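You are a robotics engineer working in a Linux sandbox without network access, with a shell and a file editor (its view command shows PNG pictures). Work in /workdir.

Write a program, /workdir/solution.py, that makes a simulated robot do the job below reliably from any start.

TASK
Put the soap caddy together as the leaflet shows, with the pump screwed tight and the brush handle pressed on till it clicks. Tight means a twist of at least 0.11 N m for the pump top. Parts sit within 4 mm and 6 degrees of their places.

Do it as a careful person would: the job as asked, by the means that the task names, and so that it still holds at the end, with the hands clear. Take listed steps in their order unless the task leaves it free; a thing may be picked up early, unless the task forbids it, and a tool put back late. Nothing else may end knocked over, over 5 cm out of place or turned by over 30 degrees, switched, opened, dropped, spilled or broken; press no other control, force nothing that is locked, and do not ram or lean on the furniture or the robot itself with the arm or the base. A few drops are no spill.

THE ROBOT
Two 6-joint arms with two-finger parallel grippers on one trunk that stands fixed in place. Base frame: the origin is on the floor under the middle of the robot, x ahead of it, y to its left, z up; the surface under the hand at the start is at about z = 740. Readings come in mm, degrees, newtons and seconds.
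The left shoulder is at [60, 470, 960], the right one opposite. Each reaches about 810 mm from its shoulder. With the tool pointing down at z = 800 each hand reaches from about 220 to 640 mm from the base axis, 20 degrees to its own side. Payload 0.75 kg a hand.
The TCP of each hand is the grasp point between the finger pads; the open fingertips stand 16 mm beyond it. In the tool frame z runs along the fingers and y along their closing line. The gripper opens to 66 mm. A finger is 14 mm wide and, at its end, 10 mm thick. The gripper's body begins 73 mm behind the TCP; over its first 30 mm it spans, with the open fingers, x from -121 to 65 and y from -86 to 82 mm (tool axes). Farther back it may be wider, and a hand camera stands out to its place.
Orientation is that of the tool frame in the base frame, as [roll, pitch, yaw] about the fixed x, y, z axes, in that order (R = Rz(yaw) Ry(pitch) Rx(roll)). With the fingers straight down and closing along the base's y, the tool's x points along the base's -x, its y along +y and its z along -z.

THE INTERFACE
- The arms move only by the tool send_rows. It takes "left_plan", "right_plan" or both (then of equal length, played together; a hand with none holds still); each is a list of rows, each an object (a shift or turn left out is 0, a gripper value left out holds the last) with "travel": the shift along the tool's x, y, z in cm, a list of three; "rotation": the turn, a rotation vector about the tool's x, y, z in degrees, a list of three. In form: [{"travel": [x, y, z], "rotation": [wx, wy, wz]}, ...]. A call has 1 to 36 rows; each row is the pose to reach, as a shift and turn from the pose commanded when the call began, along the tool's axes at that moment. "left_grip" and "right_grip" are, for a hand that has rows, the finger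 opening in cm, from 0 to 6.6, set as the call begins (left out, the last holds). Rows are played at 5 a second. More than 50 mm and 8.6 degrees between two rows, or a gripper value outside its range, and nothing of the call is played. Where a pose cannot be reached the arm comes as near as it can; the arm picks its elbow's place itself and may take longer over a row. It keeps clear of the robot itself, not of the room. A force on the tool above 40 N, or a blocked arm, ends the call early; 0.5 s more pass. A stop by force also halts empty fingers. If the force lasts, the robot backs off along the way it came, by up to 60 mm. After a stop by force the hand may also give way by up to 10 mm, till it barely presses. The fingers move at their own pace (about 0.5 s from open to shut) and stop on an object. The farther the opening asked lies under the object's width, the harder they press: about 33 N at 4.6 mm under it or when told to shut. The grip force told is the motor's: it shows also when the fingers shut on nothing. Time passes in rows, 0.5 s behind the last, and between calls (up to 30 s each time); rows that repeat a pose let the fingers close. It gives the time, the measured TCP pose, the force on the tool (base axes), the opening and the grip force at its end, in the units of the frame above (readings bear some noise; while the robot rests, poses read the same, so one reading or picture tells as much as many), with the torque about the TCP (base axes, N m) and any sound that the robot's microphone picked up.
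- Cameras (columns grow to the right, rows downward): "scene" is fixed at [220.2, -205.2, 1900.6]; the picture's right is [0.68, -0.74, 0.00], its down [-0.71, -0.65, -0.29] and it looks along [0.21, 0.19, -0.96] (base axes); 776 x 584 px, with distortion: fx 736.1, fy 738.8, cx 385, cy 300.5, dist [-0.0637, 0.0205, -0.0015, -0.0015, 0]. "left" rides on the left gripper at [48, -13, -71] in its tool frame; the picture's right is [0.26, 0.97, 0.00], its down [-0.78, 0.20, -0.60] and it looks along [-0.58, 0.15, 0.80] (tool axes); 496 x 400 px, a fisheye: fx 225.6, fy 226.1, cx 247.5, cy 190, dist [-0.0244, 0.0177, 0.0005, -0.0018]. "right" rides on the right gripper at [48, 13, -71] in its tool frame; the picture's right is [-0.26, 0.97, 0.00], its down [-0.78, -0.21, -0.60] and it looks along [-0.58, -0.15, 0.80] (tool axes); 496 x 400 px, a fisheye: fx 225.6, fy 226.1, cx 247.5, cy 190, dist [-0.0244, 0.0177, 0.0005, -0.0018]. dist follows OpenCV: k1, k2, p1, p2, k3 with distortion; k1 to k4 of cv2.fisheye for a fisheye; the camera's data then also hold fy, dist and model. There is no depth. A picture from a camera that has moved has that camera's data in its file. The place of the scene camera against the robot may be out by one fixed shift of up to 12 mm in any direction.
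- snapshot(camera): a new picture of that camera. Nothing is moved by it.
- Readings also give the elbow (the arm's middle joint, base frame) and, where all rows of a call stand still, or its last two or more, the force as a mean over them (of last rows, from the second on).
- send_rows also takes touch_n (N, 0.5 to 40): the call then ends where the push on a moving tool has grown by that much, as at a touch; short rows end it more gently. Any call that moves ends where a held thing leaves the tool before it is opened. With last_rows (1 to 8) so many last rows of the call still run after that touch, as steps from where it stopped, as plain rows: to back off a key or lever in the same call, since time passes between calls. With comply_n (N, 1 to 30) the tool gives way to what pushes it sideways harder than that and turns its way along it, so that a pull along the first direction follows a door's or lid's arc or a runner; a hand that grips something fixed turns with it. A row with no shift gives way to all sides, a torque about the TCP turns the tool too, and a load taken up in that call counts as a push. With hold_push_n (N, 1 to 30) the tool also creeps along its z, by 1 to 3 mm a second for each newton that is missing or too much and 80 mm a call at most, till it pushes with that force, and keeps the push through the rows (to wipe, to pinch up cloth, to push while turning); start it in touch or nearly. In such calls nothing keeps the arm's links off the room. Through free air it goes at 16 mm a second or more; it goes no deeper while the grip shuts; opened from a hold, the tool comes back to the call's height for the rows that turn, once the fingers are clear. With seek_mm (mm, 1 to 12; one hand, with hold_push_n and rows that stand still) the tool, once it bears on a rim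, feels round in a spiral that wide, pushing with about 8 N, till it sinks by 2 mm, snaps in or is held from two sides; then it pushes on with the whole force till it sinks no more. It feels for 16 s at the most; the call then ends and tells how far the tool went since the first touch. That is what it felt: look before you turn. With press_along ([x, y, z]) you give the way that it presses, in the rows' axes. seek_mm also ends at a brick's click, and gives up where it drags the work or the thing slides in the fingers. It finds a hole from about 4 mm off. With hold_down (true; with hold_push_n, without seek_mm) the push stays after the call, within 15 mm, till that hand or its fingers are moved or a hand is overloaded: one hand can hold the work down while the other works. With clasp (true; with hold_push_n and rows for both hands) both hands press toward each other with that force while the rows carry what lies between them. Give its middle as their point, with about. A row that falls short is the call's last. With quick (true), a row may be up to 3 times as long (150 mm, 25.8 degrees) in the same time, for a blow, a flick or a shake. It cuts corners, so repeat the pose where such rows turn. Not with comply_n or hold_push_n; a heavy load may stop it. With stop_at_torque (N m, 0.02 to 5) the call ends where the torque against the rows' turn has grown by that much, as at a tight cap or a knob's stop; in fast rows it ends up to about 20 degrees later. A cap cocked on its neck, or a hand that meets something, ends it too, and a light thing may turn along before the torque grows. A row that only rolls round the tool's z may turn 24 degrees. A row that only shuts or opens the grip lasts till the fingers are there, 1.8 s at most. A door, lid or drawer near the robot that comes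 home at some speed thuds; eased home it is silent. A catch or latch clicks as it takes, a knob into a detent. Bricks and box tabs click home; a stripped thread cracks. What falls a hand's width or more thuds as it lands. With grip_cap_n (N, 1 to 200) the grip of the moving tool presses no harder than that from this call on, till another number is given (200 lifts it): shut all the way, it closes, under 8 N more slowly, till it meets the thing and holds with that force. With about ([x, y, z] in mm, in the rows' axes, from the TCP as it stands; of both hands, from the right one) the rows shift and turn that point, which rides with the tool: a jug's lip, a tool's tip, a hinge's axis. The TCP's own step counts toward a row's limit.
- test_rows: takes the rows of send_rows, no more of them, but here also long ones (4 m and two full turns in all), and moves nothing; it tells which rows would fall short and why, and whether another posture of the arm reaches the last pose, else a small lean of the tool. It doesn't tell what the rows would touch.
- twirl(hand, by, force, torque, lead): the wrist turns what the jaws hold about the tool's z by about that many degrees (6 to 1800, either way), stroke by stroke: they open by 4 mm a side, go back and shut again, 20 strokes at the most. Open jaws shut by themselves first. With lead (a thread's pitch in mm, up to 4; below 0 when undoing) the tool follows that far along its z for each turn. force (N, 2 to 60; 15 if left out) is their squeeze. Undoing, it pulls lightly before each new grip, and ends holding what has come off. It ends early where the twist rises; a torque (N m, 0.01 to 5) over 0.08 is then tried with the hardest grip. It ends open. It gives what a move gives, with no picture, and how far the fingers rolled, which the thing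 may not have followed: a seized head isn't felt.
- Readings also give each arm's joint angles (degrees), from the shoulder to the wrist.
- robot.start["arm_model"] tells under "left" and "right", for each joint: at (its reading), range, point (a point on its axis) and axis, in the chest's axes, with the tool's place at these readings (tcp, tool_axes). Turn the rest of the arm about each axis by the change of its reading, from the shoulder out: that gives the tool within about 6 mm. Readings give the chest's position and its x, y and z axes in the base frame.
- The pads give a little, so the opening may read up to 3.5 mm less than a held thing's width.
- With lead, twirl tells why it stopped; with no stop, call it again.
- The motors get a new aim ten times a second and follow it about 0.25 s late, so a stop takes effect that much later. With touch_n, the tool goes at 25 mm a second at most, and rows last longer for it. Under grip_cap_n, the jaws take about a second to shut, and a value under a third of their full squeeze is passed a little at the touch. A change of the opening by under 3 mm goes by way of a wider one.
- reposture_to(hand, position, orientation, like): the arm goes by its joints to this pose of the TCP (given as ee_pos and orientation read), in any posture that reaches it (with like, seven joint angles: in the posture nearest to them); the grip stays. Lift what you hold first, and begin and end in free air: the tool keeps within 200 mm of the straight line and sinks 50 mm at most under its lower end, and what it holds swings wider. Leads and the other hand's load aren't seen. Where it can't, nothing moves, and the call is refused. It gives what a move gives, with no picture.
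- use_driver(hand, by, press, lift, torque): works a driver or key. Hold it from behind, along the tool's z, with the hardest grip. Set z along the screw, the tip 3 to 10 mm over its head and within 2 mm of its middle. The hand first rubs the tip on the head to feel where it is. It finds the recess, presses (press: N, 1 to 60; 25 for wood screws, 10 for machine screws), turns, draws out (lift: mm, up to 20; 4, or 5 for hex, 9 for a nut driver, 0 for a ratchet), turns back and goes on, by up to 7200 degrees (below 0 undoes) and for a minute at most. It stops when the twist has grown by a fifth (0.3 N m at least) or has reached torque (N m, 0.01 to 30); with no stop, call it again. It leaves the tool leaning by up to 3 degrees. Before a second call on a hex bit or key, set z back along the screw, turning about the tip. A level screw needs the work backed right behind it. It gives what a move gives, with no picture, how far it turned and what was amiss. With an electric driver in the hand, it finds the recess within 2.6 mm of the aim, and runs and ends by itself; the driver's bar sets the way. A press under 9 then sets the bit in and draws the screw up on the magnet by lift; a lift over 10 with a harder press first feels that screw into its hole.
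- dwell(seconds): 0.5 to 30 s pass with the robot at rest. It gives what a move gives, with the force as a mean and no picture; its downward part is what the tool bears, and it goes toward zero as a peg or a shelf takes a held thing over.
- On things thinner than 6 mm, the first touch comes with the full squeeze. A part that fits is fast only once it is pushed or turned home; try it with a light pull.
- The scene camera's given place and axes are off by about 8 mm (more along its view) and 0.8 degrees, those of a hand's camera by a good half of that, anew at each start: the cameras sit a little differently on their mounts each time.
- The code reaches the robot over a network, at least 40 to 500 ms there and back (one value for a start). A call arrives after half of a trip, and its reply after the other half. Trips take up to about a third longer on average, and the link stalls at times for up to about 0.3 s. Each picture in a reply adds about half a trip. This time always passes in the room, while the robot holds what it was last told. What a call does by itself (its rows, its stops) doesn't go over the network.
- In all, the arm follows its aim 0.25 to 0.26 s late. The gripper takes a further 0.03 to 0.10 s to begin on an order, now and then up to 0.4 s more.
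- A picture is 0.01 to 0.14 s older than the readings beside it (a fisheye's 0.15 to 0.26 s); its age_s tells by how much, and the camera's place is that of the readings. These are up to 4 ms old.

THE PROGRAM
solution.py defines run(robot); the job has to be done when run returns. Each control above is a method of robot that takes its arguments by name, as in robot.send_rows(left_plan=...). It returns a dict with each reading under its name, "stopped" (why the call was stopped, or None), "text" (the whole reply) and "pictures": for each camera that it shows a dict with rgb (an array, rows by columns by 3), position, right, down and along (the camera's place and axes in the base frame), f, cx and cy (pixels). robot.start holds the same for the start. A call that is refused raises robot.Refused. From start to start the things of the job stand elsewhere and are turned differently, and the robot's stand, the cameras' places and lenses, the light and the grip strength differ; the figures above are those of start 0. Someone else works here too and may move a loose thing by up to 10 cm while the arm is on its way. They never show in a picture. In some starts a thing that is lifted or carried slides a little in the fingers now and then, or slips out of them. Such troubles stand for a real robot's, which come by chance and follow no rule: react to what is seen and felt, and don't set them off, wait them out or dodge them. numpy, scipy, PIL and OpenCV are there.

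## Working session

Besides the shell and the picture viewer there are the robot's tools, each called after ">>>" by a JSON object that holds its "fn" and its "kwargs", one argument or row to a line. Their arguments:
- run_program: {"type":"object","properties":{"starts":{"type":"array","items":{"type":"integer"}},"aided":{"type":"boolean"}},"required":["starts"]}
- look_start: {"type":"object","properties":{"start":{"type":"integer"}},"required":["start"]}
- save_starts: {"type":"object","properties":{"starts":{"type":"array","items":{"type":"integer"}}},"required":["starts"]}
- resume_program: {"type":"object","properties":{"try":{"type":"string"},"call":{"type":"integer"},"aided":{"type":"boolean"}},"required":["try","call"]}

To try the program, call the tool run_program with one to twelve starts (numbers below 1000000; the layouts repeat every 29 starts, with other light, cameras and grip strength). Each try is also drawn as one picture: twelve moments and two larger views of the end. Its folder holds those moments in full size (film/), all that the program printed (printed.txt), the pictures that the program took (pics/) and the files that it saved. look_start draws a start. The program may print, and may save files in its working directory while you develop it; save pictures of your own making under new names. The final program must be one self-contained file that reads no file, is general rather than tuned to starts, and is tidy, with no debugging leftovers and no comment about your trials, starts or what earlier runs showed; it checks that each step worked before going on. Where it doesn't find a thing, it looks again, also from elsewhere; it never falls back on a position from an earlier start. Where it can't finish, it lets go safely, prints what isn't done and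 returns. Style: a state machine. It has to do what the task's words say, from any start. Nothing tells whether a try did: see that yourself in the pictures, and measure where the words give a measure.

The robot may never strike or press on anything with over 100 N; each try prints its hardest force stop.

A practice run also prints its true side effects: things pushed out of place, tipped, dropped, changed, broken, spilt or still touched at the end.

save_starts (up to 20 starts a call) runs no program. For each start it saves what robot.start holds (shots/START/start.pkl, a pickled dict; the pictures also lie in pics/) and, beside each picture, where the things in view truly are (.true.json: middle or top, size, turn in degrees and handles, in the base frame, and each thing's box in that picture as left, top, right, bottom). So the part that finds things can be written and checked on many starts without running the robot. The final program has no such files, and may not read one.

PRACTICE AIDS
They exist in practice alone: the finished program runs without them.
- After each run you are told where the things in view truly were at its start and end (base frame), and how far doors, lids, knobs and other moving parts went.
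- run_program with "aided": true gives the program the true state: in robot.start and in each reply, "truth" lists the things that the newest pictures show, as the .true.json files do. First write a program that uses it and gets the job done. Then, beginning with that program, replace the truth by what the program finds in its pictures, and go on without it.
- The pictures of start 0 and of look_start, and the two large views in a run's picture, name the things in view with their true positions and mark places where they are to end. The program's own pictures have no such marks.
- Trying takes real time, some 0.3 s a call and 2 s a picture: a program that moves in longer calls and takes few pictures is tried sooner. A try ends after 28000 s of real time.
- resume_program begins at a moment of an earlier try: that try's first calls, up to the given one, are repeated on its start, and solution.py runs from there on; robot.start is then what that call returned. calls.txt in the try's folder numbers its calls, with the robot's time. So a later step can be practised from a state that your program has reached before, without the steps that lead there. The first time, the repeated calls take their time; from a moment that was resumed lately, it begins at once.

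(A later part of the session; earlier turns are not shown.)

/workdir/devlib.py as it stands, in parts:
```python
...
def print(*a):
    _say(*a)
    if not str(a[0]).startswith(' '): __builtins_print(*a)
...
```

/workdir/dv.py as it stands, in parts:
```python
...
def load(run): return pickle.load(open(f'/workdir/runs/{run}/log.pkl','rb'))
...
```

```bash
cd /workdir; sed -n 1,330p src/f_plan.py; sed -n '500,516p' runs/048_start1019/calls.txt | cut -c1-300; cat ov.py dv.py
```

```text
from e_world import *
# ---------------------------------------------------------------- grips and places

FINGERTIP = np.array([0.0, 0.0, 16.5])
WIDE = 66.0
X, Y = I3[0], I3[1]


class Grip(NamedTuple):
    tool: np.ndarray  # the tool's pose in the part's frame
    width: float
    opening: float  # with which the fingers come and go
    cost: float


def pinches(point, closing, toward, width, depth, leans, cost=0.0, berth=12.0):
    """Grips on a point, depth behind the fingertips: from the given direction, leaning about the closing line."""
    grips = []
    for lean in leans:
        z = from_vector(closing * lean) @ toward
        R = np.column_stack([np.cross(closing, z), closing, z])
        grips.append(Grip(pose(point - R @ (FINGERTIP - depth * UP), R), width, min(WIDE, width + berth), cost))
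    return grips


def round_grips(height, width, depth, leans, cost=0.0, berth=12.0, step=15):
    """Grips from all sides on something that is round about the part's z."""
    return [g for a in range(0, 360, step) for g in pinches(height * UP, rot_z(a) @ Y, -UP, width, depth, leans, cost, berth)]


def plate_grips(point, closing, toward, width, cost):
    """Grips across a plate, with the fingertips level with its back, on which the point lies."""
    return [g for u in SIDES for lean in both_ways(48, 8)
            for g in pinches(point - toward * (1.2 + 0.06 * abs(lean)), u * closing, toward, width, 0, [lean], cost)]


STEEP = both_ways(60, 10)
SIDEWAYS, ASKEW = ([u * a for u in SIDES for a in leans] for leans in (range(75, 181, 15), range(45, 136, 15)))
GRIPS = {
    "grid": [g for x in (0, -8, 8, -14, 14, -35, 35, -60, 60, -85, 85) for g in plate_grips(x * X, Y, -UP, 57.8, abs(x) / 30)]
            + [g for u, v, x in itertools.product(SIDES, SIDES, (-60, -20, 20, 60))
               for g in pinches(np.array([x, 18 * v, 4]), u * UP, -v * Y, 8, 6, both_ways(45, 15), 1 + abs(x) / 30)],
    "frame": [g for u in SIDES for x in (0, -25, 25, -55, 55, -80, 80) for skew, z, depth in ((0, 42, 12), (-9, 50, 6), (9, 50, 6))
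              for g in pinches(np.array([x, 0, z]), u * rot_x(skew) @ Y, rot_x(skew) @ -UP, 57.8, depth, both_ways(56, 8),
                               (x / 40) ** 2 + abs(skew) / 4)]
             + [g for u, v, x in itertools.product(SIDES, SIDES, (0, -40, 40, -75, 75))
                for g in pinches(np.array([x, 27 * v, 30]), u * UP, -v * Y, 60, 12, both_ways(45, 15), 1 + (x / 50) ** 2)],
    "partition 1": [g for u in SIDES for y in (0, -14, 14) for z, cost in ((52, 0), (62, 0.7), (70, 2))
                    for g in pinches(np.array([0, y, z]), u * X, -UP, 5, 8, both_ways(70, 10), cost + abs(y) / 20, 14)]
                   + [g for u, v, z in itertools.product(SIDES, SIDES, (15, 37, 59))
                      for g in pinches(np.array([0, 17 * v, z]), u * X, -v * Y, 5, 8, both_ways(45, 15), 1, 14)]
                   + [g for v in SIDES for z in (10, 22, 37, 52, 66) for g in plate_grips(np.array([2.5 * v, 0, z]), Y, v * X, 51, 1 + abs(z - 37) / 30)],
    "bottle": round_grips(73, 48.6, 8, STEEP) + round_grips(103, 21.6, 6, STEEP, 1.0, 16) + round_grips(40, 48.6, 10, SIDEWAYS, 0.5),
    "head": round_grips(36.5, 9.2, 5, both_ways(25, 5), 0.0, 10) + round_grips(25.5, 47.7, 6, [*both_ways(60, 15), *SIDEWAYS], 1.0),
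    "handle": round_grips(42, 39.6, 12, STEEP) + round_grips(43, 39.6, 7, [*STEEP, *SIDEWAYS], 0.7) + round_grips(9, 27, 7, SIDEWAYS, 1.0),
    "pump": round_grips(66, 29.5, 10, both_ways(140, 10)) + round_grips(38, 5, 5, ASKEW, 1.5) + round_grips(14, 5, 5, ASKEW, 3.0),
    "rail": [g for x in (0, -22, 22, -44, 44) for a in range(0, 360, 10) for skew in (0, -20, 20, -35, 35)
             for g in pinches(np.array([x, 0, RAIL_BAR]), rot_x(a) @ Y, rot_x(a) @ -UP, 18, 7, [skew], abs(x) / 40 + abs(skew) / 30)],
}
GRIPS["partition 2"] = GRIPS["partition 1"]
SHALLOW_GRIPS = {"pump": [g for height, width, cost in ((66, 29.5, 2), (82, 9.2, 3), (46, 5, 3), (30, 5, 3.5))
                          for g in round_grips(height, width, 3.5, [u * a for u in SIDES for a in range(50, 131, 8)], cost, 8, 5)]}


class Place(NamedTuple):
    holder: object  # the part that takes it, or None for a pose in the base frame
    seat: np.ndarray  # its pose there
    gates: tuple = ()  # the heights over the seat at which it meets its guides
    turns: tuple = (0,)  # the turns about its own z that make no difference
    play: float = 0.0  # how far it can shift in its guides
    push: float = 5.0  # the newtons that take it home
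    drop: float = 4.0  # from how high it falls home when let go

    @property
    def entry(self):
        return max(self.gates, default=0)

    def turned(self, angle):
        return self._replace(seat=self.seat @ pose(R=rot_z(angle)))


ROUND, TWO_WAYS = tuple(range(0, 360, 15)), (0, 180)
PLACES = {"grid": Place("dish", pose((0, CELL_Y, DISH_FLOOR)), (17,), TWO_WAYS, 1.3, drop=10),
          "frame": Place("dish", pose((0, CELL_Y, DISH_FLOOR + 8)), (9,), TWO_WAYS, 1.3),
          "partition 1": Place("frame", pose((-SLOT_X, 0, 0)), (60,), TWO_WAYS, 0.8),
          "partition 2": Place("frame", pose((SLOT_X, 0, 0)), (60,), TWO_WAYS, 0.8),
          "bottle": Place("frame", pose((-CELL_X, 0, 0)), (74,), ROUND, 2.6),
          "pump": Place("bottle", pose((0, 0, 47.5)), (62.5, 5.5), ROUND, 0.8, drop=2.5),
          "head": Place("frame", pose((CELL_X, 0, 0)), (60,), ROUND, 3.0),
          "handle": Place("head", pose((0, 0, 32.1)), (10,), ROUND, 0.3, 25),
          "rail": Place("dish", pose((0, SOCKET_Y, DISH_FLOOR)), (26,), TWO_WAYS, 0.8, 12)}


# ---------------------------------------------------------------- planning

def block(low, high, berth):
    s = Shape(berth)
    s.box(GROUND, low, high, 0)
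    s.points = s.done().corners
    return s, I4


FURNITURE = [block((150, -900, 600), (1200, 900, TABLE), 0), block((-300, -700, 600), (178, 700, 835), 10)]
SIDE_BENCH = block((150, 0, 600), (1200, 600, TABLE), 0)[0]
WORKSPACE = np.array([220.0, -430, TABLE]), np.array([780.0, 430, TABLE + 150])
STANDOFF, RISE, HOVER = 55.0, 35.0, 14.0


def other(hand):
    return HANDS[hand == "left"]


def strain(q):
    """How ill a posture suits fine work: stretched out, near a joint's end or with a straight wrist. Infinite if it is none."""
    if q is None or (q < JOINT_MIN).any() or (q > JOINT_MAX).any():
        return np.inf
    ends = np.maximum(0, 1 - np.minimum(q - JOINT_MIN, JOINT_MAX - q) / [10, 10, 25, 10, 10, 15])
    return 3 * ends @ ends + 4 * max(0, 1 - abs(q[4]) / 25) ** 2 + (q[3] / 90) ** 2 + 0.3 * (q[5] / 160) ** 2


def sunk(name, grip):
    """How far a part reaches in between the fingers, near enough to be touched by them."""
    x, y, z = (apply(inv(grip.tool), SHAPES[name].points) - FINGERTIP).T
    return -z[(np.abs(x) < 9 - 0.3 * z) & (np.abs(y) > grip.width / 2 - 8) & (np.abs(y) < grip.opening / 2 + 12)].min(initial=-5)


def backed(M, distance):
    return M @ pose(-distance * UP)


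class Planner:
    """Chooses ways and viewpoints that the arms reach and that keep clear of everything."""

    def __init__(self, world):
        self.world = world
        self.area = np.array([[250.0, -330], [600, 330]])
        self.cramped = False  # whether it makes do with shallow grips and with less room over the benches
        self.home = {hand: self.parking(hand) for hand in HANDS}

    def parking(self, hand):
        """The posture at the table's side in which an arm hides least of it from the scene camera."""
        eye, ahead = self.world.eye("scene")[:3, 3], inverse(hand, pose((300, SHOULDER[hand][1], 980), DOWN))
        rays = unit(np.stack(np.meshgrid(*np.linspace(*WORKSPACE, 16).T), -1).reshape(-1, 3) - eye)

        def cost(q):
            return np.isfinite(cast_all(arm_things(hand, q, WIDE), eye, rays)[0]).mean() + abs(q[0]) / 1000

        return min((ahead + [turn * np.sign(SHOULDER[hand][1]), 0, 0, 0, 0, 0] for turn in range(0, 81, 20)), key=cost)

    def loose(self, without=()):
        """The parts that no hand holds."""
        return self.world.parts([*without, *(n for hand in HANDS for n in self.world.riders(hand))])

    def obstacles(self, without=()):
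        """Those parts, the furniture, the benches to both sides, and all room where an unseen leaflet might stand."""
        edges = max(self.area[1, 1], 330) + 60, min(self.area[0, 1], -330) - 660
        benches = [(SIDE_BENCH, pose((0, y, 25 if self.cramped else 90))) for y in edges]
        wall = [(SHAPES["leaflet"], pose((self.area[1, 0] + 15, y, TABLE), rot_z(-90))) for y in (-210, 210)]
        return self.loose(without) + FURNITURE + benches + ([] if "leaflet" in self.world.base else wall)

    def load(self, hand):
        """The parts in a hand, with their poses in the tool's frame."""
        back = inv(self.world.where(hand))
        return [(SHAPES[n], back @ self.world.where(n)) for n in self.world.riders(hand)]

    def moving(self, hand, q, opening=None):
        things = arm_things(hand, q, self.world.opening[hand] if opening is None else opening)
        return things[:3] + [(shape, things[0][1] @ M) for shape, M in self.load(hand)]

    def goal(self, place):
        """The pose of a place; if its holder isn't in its own place yet, the pose that it will have."""
        holder = place.holder
        if holder in PLACES and self.world.holder.get(holder) != PLACES[holder].holder:
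            return self.goal(PLACES[holder]) @ place.seat
        return (I4 if holder is None else self.world.where(holder)) @ place.seat

    def miss(self, name):
        """How a part lies against its place, turned as near as may be: its shift where it enters its guide, and its turn."""
        place = PLACES[name]
        D = pose(-place.entry * UP) @ inv(self.goal(place)) @ self.world.where(name) @ pose(place.entry * UP)
        yaw = heading(D[:3, 0])
        return between(I4, D @ pose(R=rot_z(-yaw if place.turns == ROUND else wrapped(yaw, 180) - yaw)))

    def off_centre(self, name):
        """The shift that would set the bottle or the brush head in the middle of its cell over the dish."""
        middle = self.goal(PLACES["frame"]) @ PLACES[name].seat
        return (middle - self.world.where(name))[:3, 3] * [1, 1, 0]

    def seated(self, name):
        """Whether a part is down in its guides; beside them or on top of them it would be farther off."""
        place, miss, corners = PLACES[name], self.miss(name), SHAPES[name].corners
        tipped = (corners @ from_vector(miss[3:])[2] - corners[:, 2]).max()
        return norm(miss[:2]) < place.play + 4.5 and -14 < miss[2] < place.drop - max(0, tipped - 2.5) and norm(miss[3:]) < 7

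    def settle(self, name):
        """Enters a seated part as resting in its place."""
        world, place, miss = self.world, PLACES[name], self.miss(name)
        M = world.where(name) if place.turns == ROUND else self.goal(place) @ nudge(miss)
        world.put(name, M, place.holder, [1, 1, 1, 1, 1, 3 if place.turns == ROUND else 0.6])
        seat = place.seat @ pose(R=rot_z(heading((inv(self.goal(place)) @ M)[:3, 0]) * (place.turns == ROUND)))
        lean = 0.3 if name in ("grid", "frame", "bottle", "head") else 2
        world.expect(name, seat, [place.play + 0.5, place.play + 0.5, 20 if name == "pump" else 0.3, lean, lean, 20])

    def rise(self, name):
        """How far a part has to go straight up to be clear of the others."""
        M, others = self.world.where(name), self.loose([name] + self.world.riders(name))
        return next((h for h in np.arange(RISE, 120, 10) if clearance([(SHAPES[name], shifted(M, h * UP))], others, 6) >= 6), RISE)

    # -- ways

    def raised(self, hand, q, height):
        """A posture with the tool that much higher, drawn in if it has to be."""
        M = shifted(forward(hand, q), height * UP)
        inward = unit((SHOULDER[hand] - backed(M, HAND)[:3, 3]) * [1, 1, 0])
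        for pull in range(0, 200, 10):
            lifted = inverse(hand, shifted(M, pull * inward), q)
            if lifted is not None and lifted[2] > min(q[2], 30) and (lifted[3:] > JOINT_MIN[3:]).all() and (lifted[3:] < JOINT_MAX[3:]).all():
                return lifted
        return q

    def route(self, hand, end, opening=None, over_table=True, by=None):
        """Postures that lead an arm to the posture end, well clear of things and with a load kept over the table; None if there are none.

        A hand that can't rise where it is draws back first; by is the posture that it has then.
        """
        start = self.world.joints(hand) if by is None else by
        fixed = self.obstacles() + self.moving(other(hand), self.world.joints(other(hand))) + self.world.arm(other(hand))[3:]
        load, opening = self.load(hand), self.world.opening[hand] if opening is None else opening

        def gap(q, limit):
            things = arm_things(hand, q, opening)
            return clearance(things[:3] + [(shape, things[0][1] @ M) for shape, M in load], fixed, limit)

        def length(a, b):
            return np.abs(b - a) @ [9, 9, 7, 3, 4, 2.5]

        ends = [(start, gap(start, 20)), (end, gap(end, 20))]
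        if ends[1][1] < 0:
            return None

        @functools.lru_cache(maxsize=None)
        def free(a, b, margin):
            a, b, done = np.array(a), np.array(b), 0.0
            while done < length(a, b):
                q = a + (b - a) * done / length(a, b)
                need = min(margin, *(g - 1.5 + 0.05 * length(q, e) for e, g in ends))
                room = gap(q, need + 45) - need
                if room < 0:
                    return False
                done += max(room, 10)
            return True

        heights = (70, 120, 180) if self.world.lost else (0, 30, 70, 120, 180)
        outs, ins = ([self.raised(hand, q, h) for h in heights] for q in (start, end))
        hubs = [self.home[hand]]
        if load and over_table:
            middles = [self.area.mean(0) + [0, side * np.sign(SHOULDER[hand][1])] for side in (120, 240)]
            hubs = [q for q in (inverse(hand, pose((*xy, z), DOWN)) for xy in middles for z in (900, 980)) if q is not None]
        ways = [[start, a, b, end] for a in outs for b in ins]
        ways += [[start, a, np.r_[c[:5], (a[5] + b[5]) / 2], b, end] for a in outs for b in ins for c in (self.raised(hand, (a + b) / 2, 90), *hubs)]
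        ways.sort(key=lambda way: sum(length(a, b) + 40 * (length(a, b) > 1) for a, b in zip(way, way[1:])))
        for margin, way in itertools.product((20, 8), ways):
            if all(free(tuple(a), tuple(b), margin) for a, b in zip(way, way[1:])):
                return [b for a, b in zip(way, way[1:]) if length(a, b) > 1] or [end]
        back = inverse(hand, backed(forward(hand, start), STANDOFF), start)
        way = by is None and strain(back) < np.inf and free(tuple(start), tuple(back), 8) and self.route(hand, end, opening, over_table, back)
        return [back, *way] if way else None

    # -- viewpoints

    def viewpoint(self, hand, subjects, point, keep_off=(), shun=()):
        """The posture from which a hand's camera tells most about how the subjects (shapes with poses) lie at a point.

        keep_off are things to come, which it leaves room for and looks past; shun are postures not to take again.
        """
        world = self.world
        fixed = self.obstacles()
        sight = unit(np.array([-0.36, 0, 0.93]))
        options = []
        for azimuth, slope, distance, roll in itertools.product(range(0, 360, 30), (20, 35, 55, 75), (160, 210, 270, 340), range(0, 360, 90)):
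            R = rot_z(azimuth) @ rot_y(90 + slope) @ rot_z(roll) @ aligning(sight, UP)
            M = pose(point - R @ (distance * sight + world.mount(hand)[:3, 3]), R)
            q = inverse(hand, M)
            if strain(q) < 4 and all(np.abs(q - s).max() > 25 for s in shun):
                options.append((q, M))
        hiding = self.loose() + list(keep_off[:3]) + list(subjects)
        scored = []
        for q, M in options:
            eye = M @ world.mount(hand)
            doubt = sum(np.linalg.inv(self.information(eye, hiding + [(finger_shape(WIDE), M)], *s, point)) for s in subjects)
            weights = np.array([1, 1, 0.5, 1, 1, 1])
            scored.append((np.log(np.diag(doubt) @ weights) + 0.15 * strain(q) + 0.002 * np.abs(q - world.joints(hand)).max(), q))
        for _, q in sorted(scored, key=lambda s: s[0]):
            things = arm_things(hand, q, WIDE)[:3]
            if clearance(things, fixed, 15) >= 15 and clearance(things, keep_off, 10) >= 10:
                return q
        return None

    @staticmethod
    def information(eye, things, shape, M, point):
        """What the edges of a shape that are in sight tell about its shift at a point and its turn."""
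        points, stretches, _ = shape.samples(apply(inv(M), eye[:3, 3]))
        step = len(points) // 60 + 1
        points, stretches = apply(M, points[::step]), stretches[::step] @ M[:3, :3].T * step
        far, rays = norm(points - eye[:3, 3]), unit(points - eye[:3, 3])
        local = rays @ eye[:3, :3]
        seen = (local[:, 2] > 0.55) & (np.abs(local[:, 1]) < 0.7) & (cast_all(things, eye[:3, 3], rays)[0] > far - 1.5)
        across = np.cross(stretches, rays)[seen]
        rates = np.c_[unit(across), np.radians(np.cross(points[seen] - point, unit(across)))]
        return (rates.T * norm(across) * (150 / far[seen]) ** 3) @ rates / 10 + np.eye(6) / 4


class Leg(NamedTuple):
    """A move of a part in one grip. With a grip of no width the part is dragged."""

    cost: float
    hand: str
    grip: Grip
    place: Place
    then: object = None  # the leg of the other hand, which takes the part over in the air


class Moves:
    """Finds the cheapest way to bring a part to its place: in one grip, from hand to hand, or by a spot on the table."""

    def __init__(self, planner, name, failed):
        """failed are legs that led to trouble; grips like theirs cost more."""
        world = planner.world
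        self.planner, self.world, self.name, self.shape, self.failed = planner, world, name, SHAPES[name], failed
        self.others, self.obstacles = (things([name] + world.riders(name)) for things in (planner.loose, planner.obstacles))
500 1298.3 s send_rows
501 1298.5 s snapshot
502 1298.8 s snapshot
503 1314.0 s dwell
504 1315.0 s send_rows
505 1315.9 s send_rows
506 1318.1 s send_rows
507 1324.1 s send_rows
508 1332.2 s send_rows
509 1333.6 s send_rows
510 1333.8 s snapshot
511 1345.8 s send_rows
512 1347.5 s dwell
513 1348.5 s send_rows
514 1349.4 s send_rows
515 1351.6 s send_rows
516 1358.6 s send_rows
# usage: ov.py run ncol scale n n n ... : overlays after each look
from dv import *
R=sys.argv[1]; nc=int(sys.argv[2]); f=float(sys.argv[3]); L=load(R)['log']; ims=[]
for a in sys.argv[4:]:
    when='before' if a.endswith('b') else 'after'; n=int(a.rstrip('br'))
    w,v=viewof(R,L,n,when)
    im=overlay(w,v,[] if a.endswith('r') else [m for m in w.base if m!='leaflet'],f)
    cv2.putText(im,a,(5,20),0,.7,(255,255,255),2); ims.append(im)
tile(ims,nc)
import sys,pickle,json,time
sys.path.insert(0,'/workdir/src')
from b_shape import *
np.set_printoptions(precision=2,suppress=True,linewidth=200)
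NAME={'bamboo grid':'grid','brush handle':'handle','brush head':'head','caddy frame':'frame','cloth rail':'rail','drip dish':'dish','parts stand':'stand','pump top':'pump','soap bottle':'bottle','bamboo partition':'partition'}
def campose(p): return pose(p['position'],Rotation.from_matrix(np.array([p['right'],p['down'],p['along']]).T).as_matrix())
def things(s):
    seen={}
    for c in ['scene','left','right']:
        for t in json.load(open(f'/workdir/shots/{s}/pics/000_{c}.true.json'))['things']:
            if t['name'] in NAME and 'size' in t: seen[(t['name'],tuple(t['centre']))]=t
    return list(seen.values())
def start(s): return pickle.load(open(f'/workdir/shots/{s}/start.pkl','rb'))
from h_job import *
def read_q(r,h):
    q=np.array(r[h+'_joint angles'])[[0,1,3,4,5,6]]*JOINT_SIGN[h]
    p=inverse(h,pose(r[h+'_ee_pos'],Rotation.from_euler('xyz',r[h+'_orientation'],degrees=True).as_matrix()),q)
    return p if p is not None and np.abs(p-q).max()<.5 else q
def feed(w,r):
    for h in HANDS: w.read(h,read_q(r,h),r[h+'_gripper_width'])
def overlay(w,view,names,f=2,crop=None):
    im=cv2.resize(view.cam['rgb'][...,::-1],None,fx=f,fy=f,interpolation=cv2.INTER_CUBIC)
    for n in names:
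        e=w.edges(view,n,w.x,3)
        if not e.count: continue
        ok=e.support(np.zeros(6),.6).max(-1)>.25
        for u,m,k in zip((e.uv+.5)*f-.5,e.normal,ok):
            t=np.array([m[1],-m[0]])*1.5; cv2.line(im,tuple(np.round((u-t)*16).astype(int)),tuple(np.round((u+t)*16).astype(int)),(255,255,0) if k else (255,0,255),1,cv2.LINE_AA,4)
    if crop is not None: im=im[int(crop[1]*f):int(crop[3]*f),int(crop[0]*f):int(crop[2]*f)]
    return im
def tile(ims,nc,out='v/a.png'):
    H=max(i.shape[0] for i in ims); W=max(i.shape[1] for i in ims)
    ims=[cv2.copyMakeBorder(i,0,H-i.shape[0],0,W-i.shape[1],cv2.BORDER_CONSTANT) for i in ims]
    while len(ims)%nc: ims.append(ims[0]*0)
    cv2.imwrite('/workdir/'+out,np.vstack([np.hstack(ims[i:i+nc]) for i in range(0,len(ims),nc)]))
def load(run): return pickle.load(open(f'/workdir/runs/{run}/log.pkl','rb'))
Plan=Leg
def rp(r,h): return pose(r[h+'_ee_pos'],Rotation.from_euler('xyz',r[h+'_orientation'],degrees=True).as_matrix())
SPOTS=[np.array([x,y]) for x in(330,510,690) for y in(-340,-170,0,170,340)]
def truth_err(w,truth):
    o={}
    for t in truth or []:
        n=NAME.get(t['name'])
        if n=='partition' and 'size' in t:
            c=[m for m in('partition 1','partition 2') if m in w.base]
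            if c: n=min(c,key=lambda m:norm(apply(w.where(m),SHAPES[m].middle)-t['centre']))
        if n in w.base and 'size' in t: o[n]=apply(w.where(n),SHAPES[n].middle)-t['centre']
    return o
import io
class _U(pickle.Unpickler):
    def persistent_load(s,n):
        if n.startswith('view:'): v=View.__new__(View); v.__dict__=_U(open(n[5:],'rb')).load(); return v
        return globals().get(n)
def undump(b):
    o=_U(io.BytesIO(b)).load()
    for w in (o,getattr(o[0],'world',None) if isinstance(o,tuple) else None):
        if isinstance(w,World): w.x=w.x
    return o
def ck(run,n):
    import glob
    f=sorted(glob.glob(f'/workdir/runs/{run}/ck/{n}*'))[-1]
    return undump(open(f,'rb').read())[0]
def picfile(run,L,n):
    import glob
    ns=[e['n'] for e in L if e['name']=='snapshot']; k=ns.index(n)-len(ns)
    return [f for f in sorted(glob.glob(f'/workdir/runs/{run}/pics/*.png')) if '/000_' not in f][k]
def viewof(run,L,n,when='after'):
    e=[e for e in L if e['n']==n][0]; c=e['k']['camera']; cam=dict(e['r']['pictures'][c]); cam['rgb']=cv2.imread(picfile(run,L,n))[...,::-1].copy()
    w=undump(e[when]); return w,w.view(c,cam)
```

```bash
cd /workdir; export OMP_NUM_THREADS=1 OPENBLAS_NUM_THREADS=1; python ov.py 048_start1019 2 1.8 501 502 501r 502r; sed -n 305,330p src/e_world.py; cat > t43.py <<'E'
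from dv import *
L=load('048_start1019')['log']
for e in L:
    if 502<=e['n']<=520:
        r=e['r']; print(e['n'],e['name'],[k for k in e['k']], r.get('stopped'))
        if 'right_ee_pos' in r: print('   L',r['left_ee_pos'],'R',r['right_ee_pos'],r['right_orientation'],r['right_wrist_force'], r.get('heard'))
        if e['n'] in(502,510,519) :
            for t in r.get('truth') or []: print('     ',t['name'],t.get('centre'),t.get('size'),t.get('turn_deg'))
E
python t43.py
```

```text
        back = inv(self.mount(hand))
        uv = project(view.cam, apply(back, points))
        normal = unit(project(view.cam, apply(back, points + 0.01 * along)) - uv)[:, ::-1] * [-1, 1]
        normal *= np.sign(points[:, 1:2])
        shifts = np.stack(np.meshgrid(*(np.arange(-n, n + 1.0) for n in (14, 11, 16))), -1).reshape(-1, 3)
        light = cv2.GaussianBlur(np.log(view.rgb.max(2) + 15) - view.like[..., ROBOT], (0, 0), 1)
        uv = project(view.cam, apply(back, points[::2] - shifts[:, None]))
        contrast = np.tanh(sampled(light, uv + 2 * normal[::2]) - sampled(light, uv - 2 * normal[::2])).mean(1)
        before = self.saved()
        self.x[k[:3]] += shifts[contrast.argmax()]
        self.P[k[:3]] = self.P[:, k[:3]] = 0
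        self.loosen((hand, "mount"), [1.2, 1.2, 1.2, 0, 0, 0])
        share, _, self.x, self.P = self.fit(view, hand)
        if share < 0.8:
            self.restore(before)
        return share >= 0.8

    def refine(self, view, name):
        """Fits a thing where it is expected, and takes the fit over if it is good. Gives the share of its edges that were met."""
        rates = self.edges(view, name, self.x, 1).rates
        if len(rates) < 8:
            return 0.0
        H = self.seen_from(view.camera, name, self.x)[1]
        guess, on_table = None, self.holder[name] is None
        if on_table and np.percentile(np.einsum("ni,ij,nj->n", rates, H @ self.P @ H.T, rates), 80) > 7**2:
            middle = apply(self.where(name), SHAPES[name].middle)
502 snapshot ['camera'] None
      drip dish [334.0, -98.0, 758.0] [226.0, 104.0, 36.0] None
      bamboo grid [321.0, -101.0, 754.0] [200.0, 58.0, 8.0] None
      caddy frame [321.0, -102.0, 788.0] [200.0, 58.0, 60.0] None
      bamboo partition [328.0, -142.0, 795.0] [5.0, 51.0, 74.0] None
      bamboo partition [312.0, -62.0, 795.0] [5.0, 51.0, 74.0] None
      soap bottle [306.0, -32.0, 813.0] [49.0, 49.0, 110.0] None
      brush head [334.0, -170.0, 779.0] [48.0, 48.0, 42.0] None
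      cloth rail [371.0, -91.0, 822.0] [168.0, 18.0, 144.0] None
      pump top [296.0, -34.0, 847.0] [30.0, 51.0, 102.0] None
      brush handle [334.0, -170.0, 818.0] [40.0, 40.0, 55.0] None
      check valve [300.0, 267.0, 754.0] [16.0, 16.0, 28.0] None
      hose nozzle [405.0, 290.0, 762.0] [32.0, 32.0, 44.0] None
      check valve [300.0, 315.0, 754.0] [16.0, 16.0, 28.0] None
      hose nozzle [405.0, 360.0, 762.0] [32.0, 32.0, 44.0] None
      compression nut [310.0, 385.0, 751.0] [53.0, 53.0, 22.0] None
      inlet pipe [535.0, 385.0, 805.0] [121.0, 42.0, 115.0] None
503 dwell ['seconds'] None
   L [318.1, 39.5, 838.9] R [287.3, 13.7, 923.4] [163.1, -20.6, 4.1] [-0.3, -1.2, 0.3] None
504 send_rows ['right_plan'] None
   L [318.1, 39.5, 838.9] R [287.2, 13.3, 923.5] [162.9, -20.5, 4.1] [-1.1, -2.0, -1.2] None
505 send_rows ['right_plan', 'right_grip'] None
   L [318.1, 39.5, 838.8] R [287.2, 13.3, 923.6] [163.0, -20.5, 4.1] [-0.1, -2.3, -0.9] None
506 send_rows ['right_plan'] None
   L [318.1, 39.4, 838.8] R [271.9, 22.3, 959.1] [162.9, -20.6, 4.2] [-2.4, -8.9, -1.0] None
507 send_rows ['left_plan'] None
   L [306.7, 478.1, 978.0] R [271.7, 22.8, 959.3] [163.0, -20.6, 4.2] [-1.6, -6.2, -1.3] None
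508 send_rows ['right_plan'] None
   L [305.8, 478.2, 976.6] R [298.3, -470.6, 993.4] [-180.0, -1.4, 178.7] [3.4, -1.1, 1.0] None
509 send_rows ['right_plan'] None
   L [305.7, 478.2, 976.5] R [295.3, -470.5, 980.9] [-180.0, -1.4, 178.6] [2.3, 0.7, 0.9] None
510 snapshot ['camera'] None
      drip dish [334.0, -98.0, 758.0] [226.0, 104.0, 36.0] None
      bamboo grid [321.0, -101.0, 754.0] [200.0, 58.0, 8.0] None
      caddy frame [321.0, -102.0, 788.0] [200.0, 58.0, 60.0] None
      bamboo partition [328.0, -142.0, 795.0] [5.0, 51.0, 74.0] None
      bamboo partition [312.0, -62.0, 795.0] [5.0, 51.0, 74.0] None
      soap bottle [306.0, -32.0, 813.0] [49.0, 49.0, 110.0] None
      brush head [334.0, -170.0, 779.0] [48.0, 48.0, 42.0] None
      cloth rail [371.0, -91.0, 822.0] [168.0, 18.0, 144.0] None
      pump top [296.0, -34.0, 847.0] [30.0, 51.0, 102.0] None
      brush handle [334.0, -170.0, 818.0] [40.0, 40.0, 55.0] None
      compression nut [310.0, 385.0, 751.0] [53.0, 53.0, 22.0] None
      teal mailer left inner wall [313.0, -556.0, 741.0] None None
      hose nozzle [405.0, 360.0, 762.0] [32.0, 32.0, 44.0] None
      teal mailer left wall top [313.0, -590.0, 741.0] None None
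      check valve [300.0, 315.0, 754.0] [16.0, 16.0, 28.0] None
      teal mailer left outer wall [313.0, -625.0, 741.0] None None
511 send_rows ['right_plan', 'right_grip'] stopped in row 31 (right hand): the force on the tool passed its limit at 42 N (the readings are from after the stop); the commanded pose is now the measured one
   L [305.2, 478.3, 975.6] R [284.6, -9.7, 924.3] [-161.3, -20.9, -34.4] [-1.7, -1.4, 4.3] None
512 dwell ['seconds'] None
   L [305.2, 478.3, 975.5] R [284.3, -9.6, 924.3] [-161.3, -20.8, -34.5] [-0.9, -1.2, 0.3] None
513 send_rows ['right_plan'] None
   L [305.2, 478.3, 975.5] R [284.3, -9.0, 926.0] [-161.0, -20.6, -35.2] [-0.2, -0.6, -1.6] None
514 send_rows ['right_plan', 'right_grip'] None
   L [305.2, 478.3, 975.5] R [284.0, -8.6, 926.4] [-160.9, -20.6, -35.2] [-0.4, 1.0, -2.6] None
515 send_rows ['right_plan'] None
   L [305.2, 478.2, 975.5] R [264.3, -10.9, 972.6] [-159.1, -20.0, -36.1] [0.1, 0.1, -1.7] None
516 send_rows ['right_plan'] None
   L [305.2, 478.2, 975.3] R [289.8, -468.1, 975.0] [178.0, -2.7, 178.3] [0.0, -0.5, 2.3] None
517 snapshot ['camera'] None
518 send_rows ['right_plan', 'right_grip'] None
   L [305.2, 478.1, 975.2] R [308.1, -54.1, 923.5] [-179.8, -6.4, -151.5] [0.0, 0.5, 1.4] None
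519 snapshot ['camera'] None
      drip dish [334.0, -98.0, 758.0] [226.0, 104.0, 36.0] None
      bamboo grid [321.0, -101.0, 754.0] [200.0, 58.0, 8.0] None
      caddy frame [320.0, -100.0, 788.0] [200.0, 58.0, 60.0] None
      bamboo partition [328.0, -141.0, 795.0] [5.0, 51.0, 74.0] None
      bamboo partition [312.0, -60.0, 795.0] [5.0, 51.0, 74.0] None
      soap bottle [305.0, -31.0, 813.0] [49.0, 49.0, 110.0] None
      brush head [334.0, -170.0, 779.0] [48.0, 48.0, 42.0] None
      cloth rail [371.0, -91.0, 822.0] [168.0, 18.0, 144.0] None
      pump top [294.0, -30.0, 847.0] [30.0, 51.0, 102.0] None
      brush handle [334.0, -170.0, 818.0] [40.0, 40.0, 55.0] None
      compression nut [310.0, 385.0, 751.0] [53.0, 53.0, 22.0] None
      hose nozzle [405.0, 360.0, 762.0] [32.0, 32.0, 44.0] None
      trap bottom [310.0, 635.0, 768.0] [56.0, 56.0, 56.0] None
      check valve [300.0, 315.0, 754.0] [16.0, 16.0, 28.0] None
      inlet pipe [535.0, 385.0, 805.0] [121.0, 42.0, 115.0] None
      hose nozzle [405.0, 290.0, 762.0] [32.0, 32.0, 44.0] None
520 send_rows ['right_plan', 'right_grip'] None
   L [305.2, 477.9, 975.1] R [294.8, -24.3, 889.4] [-164.3, -21.4, -37.6] [0.1, 1.0, 1.6] None
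```

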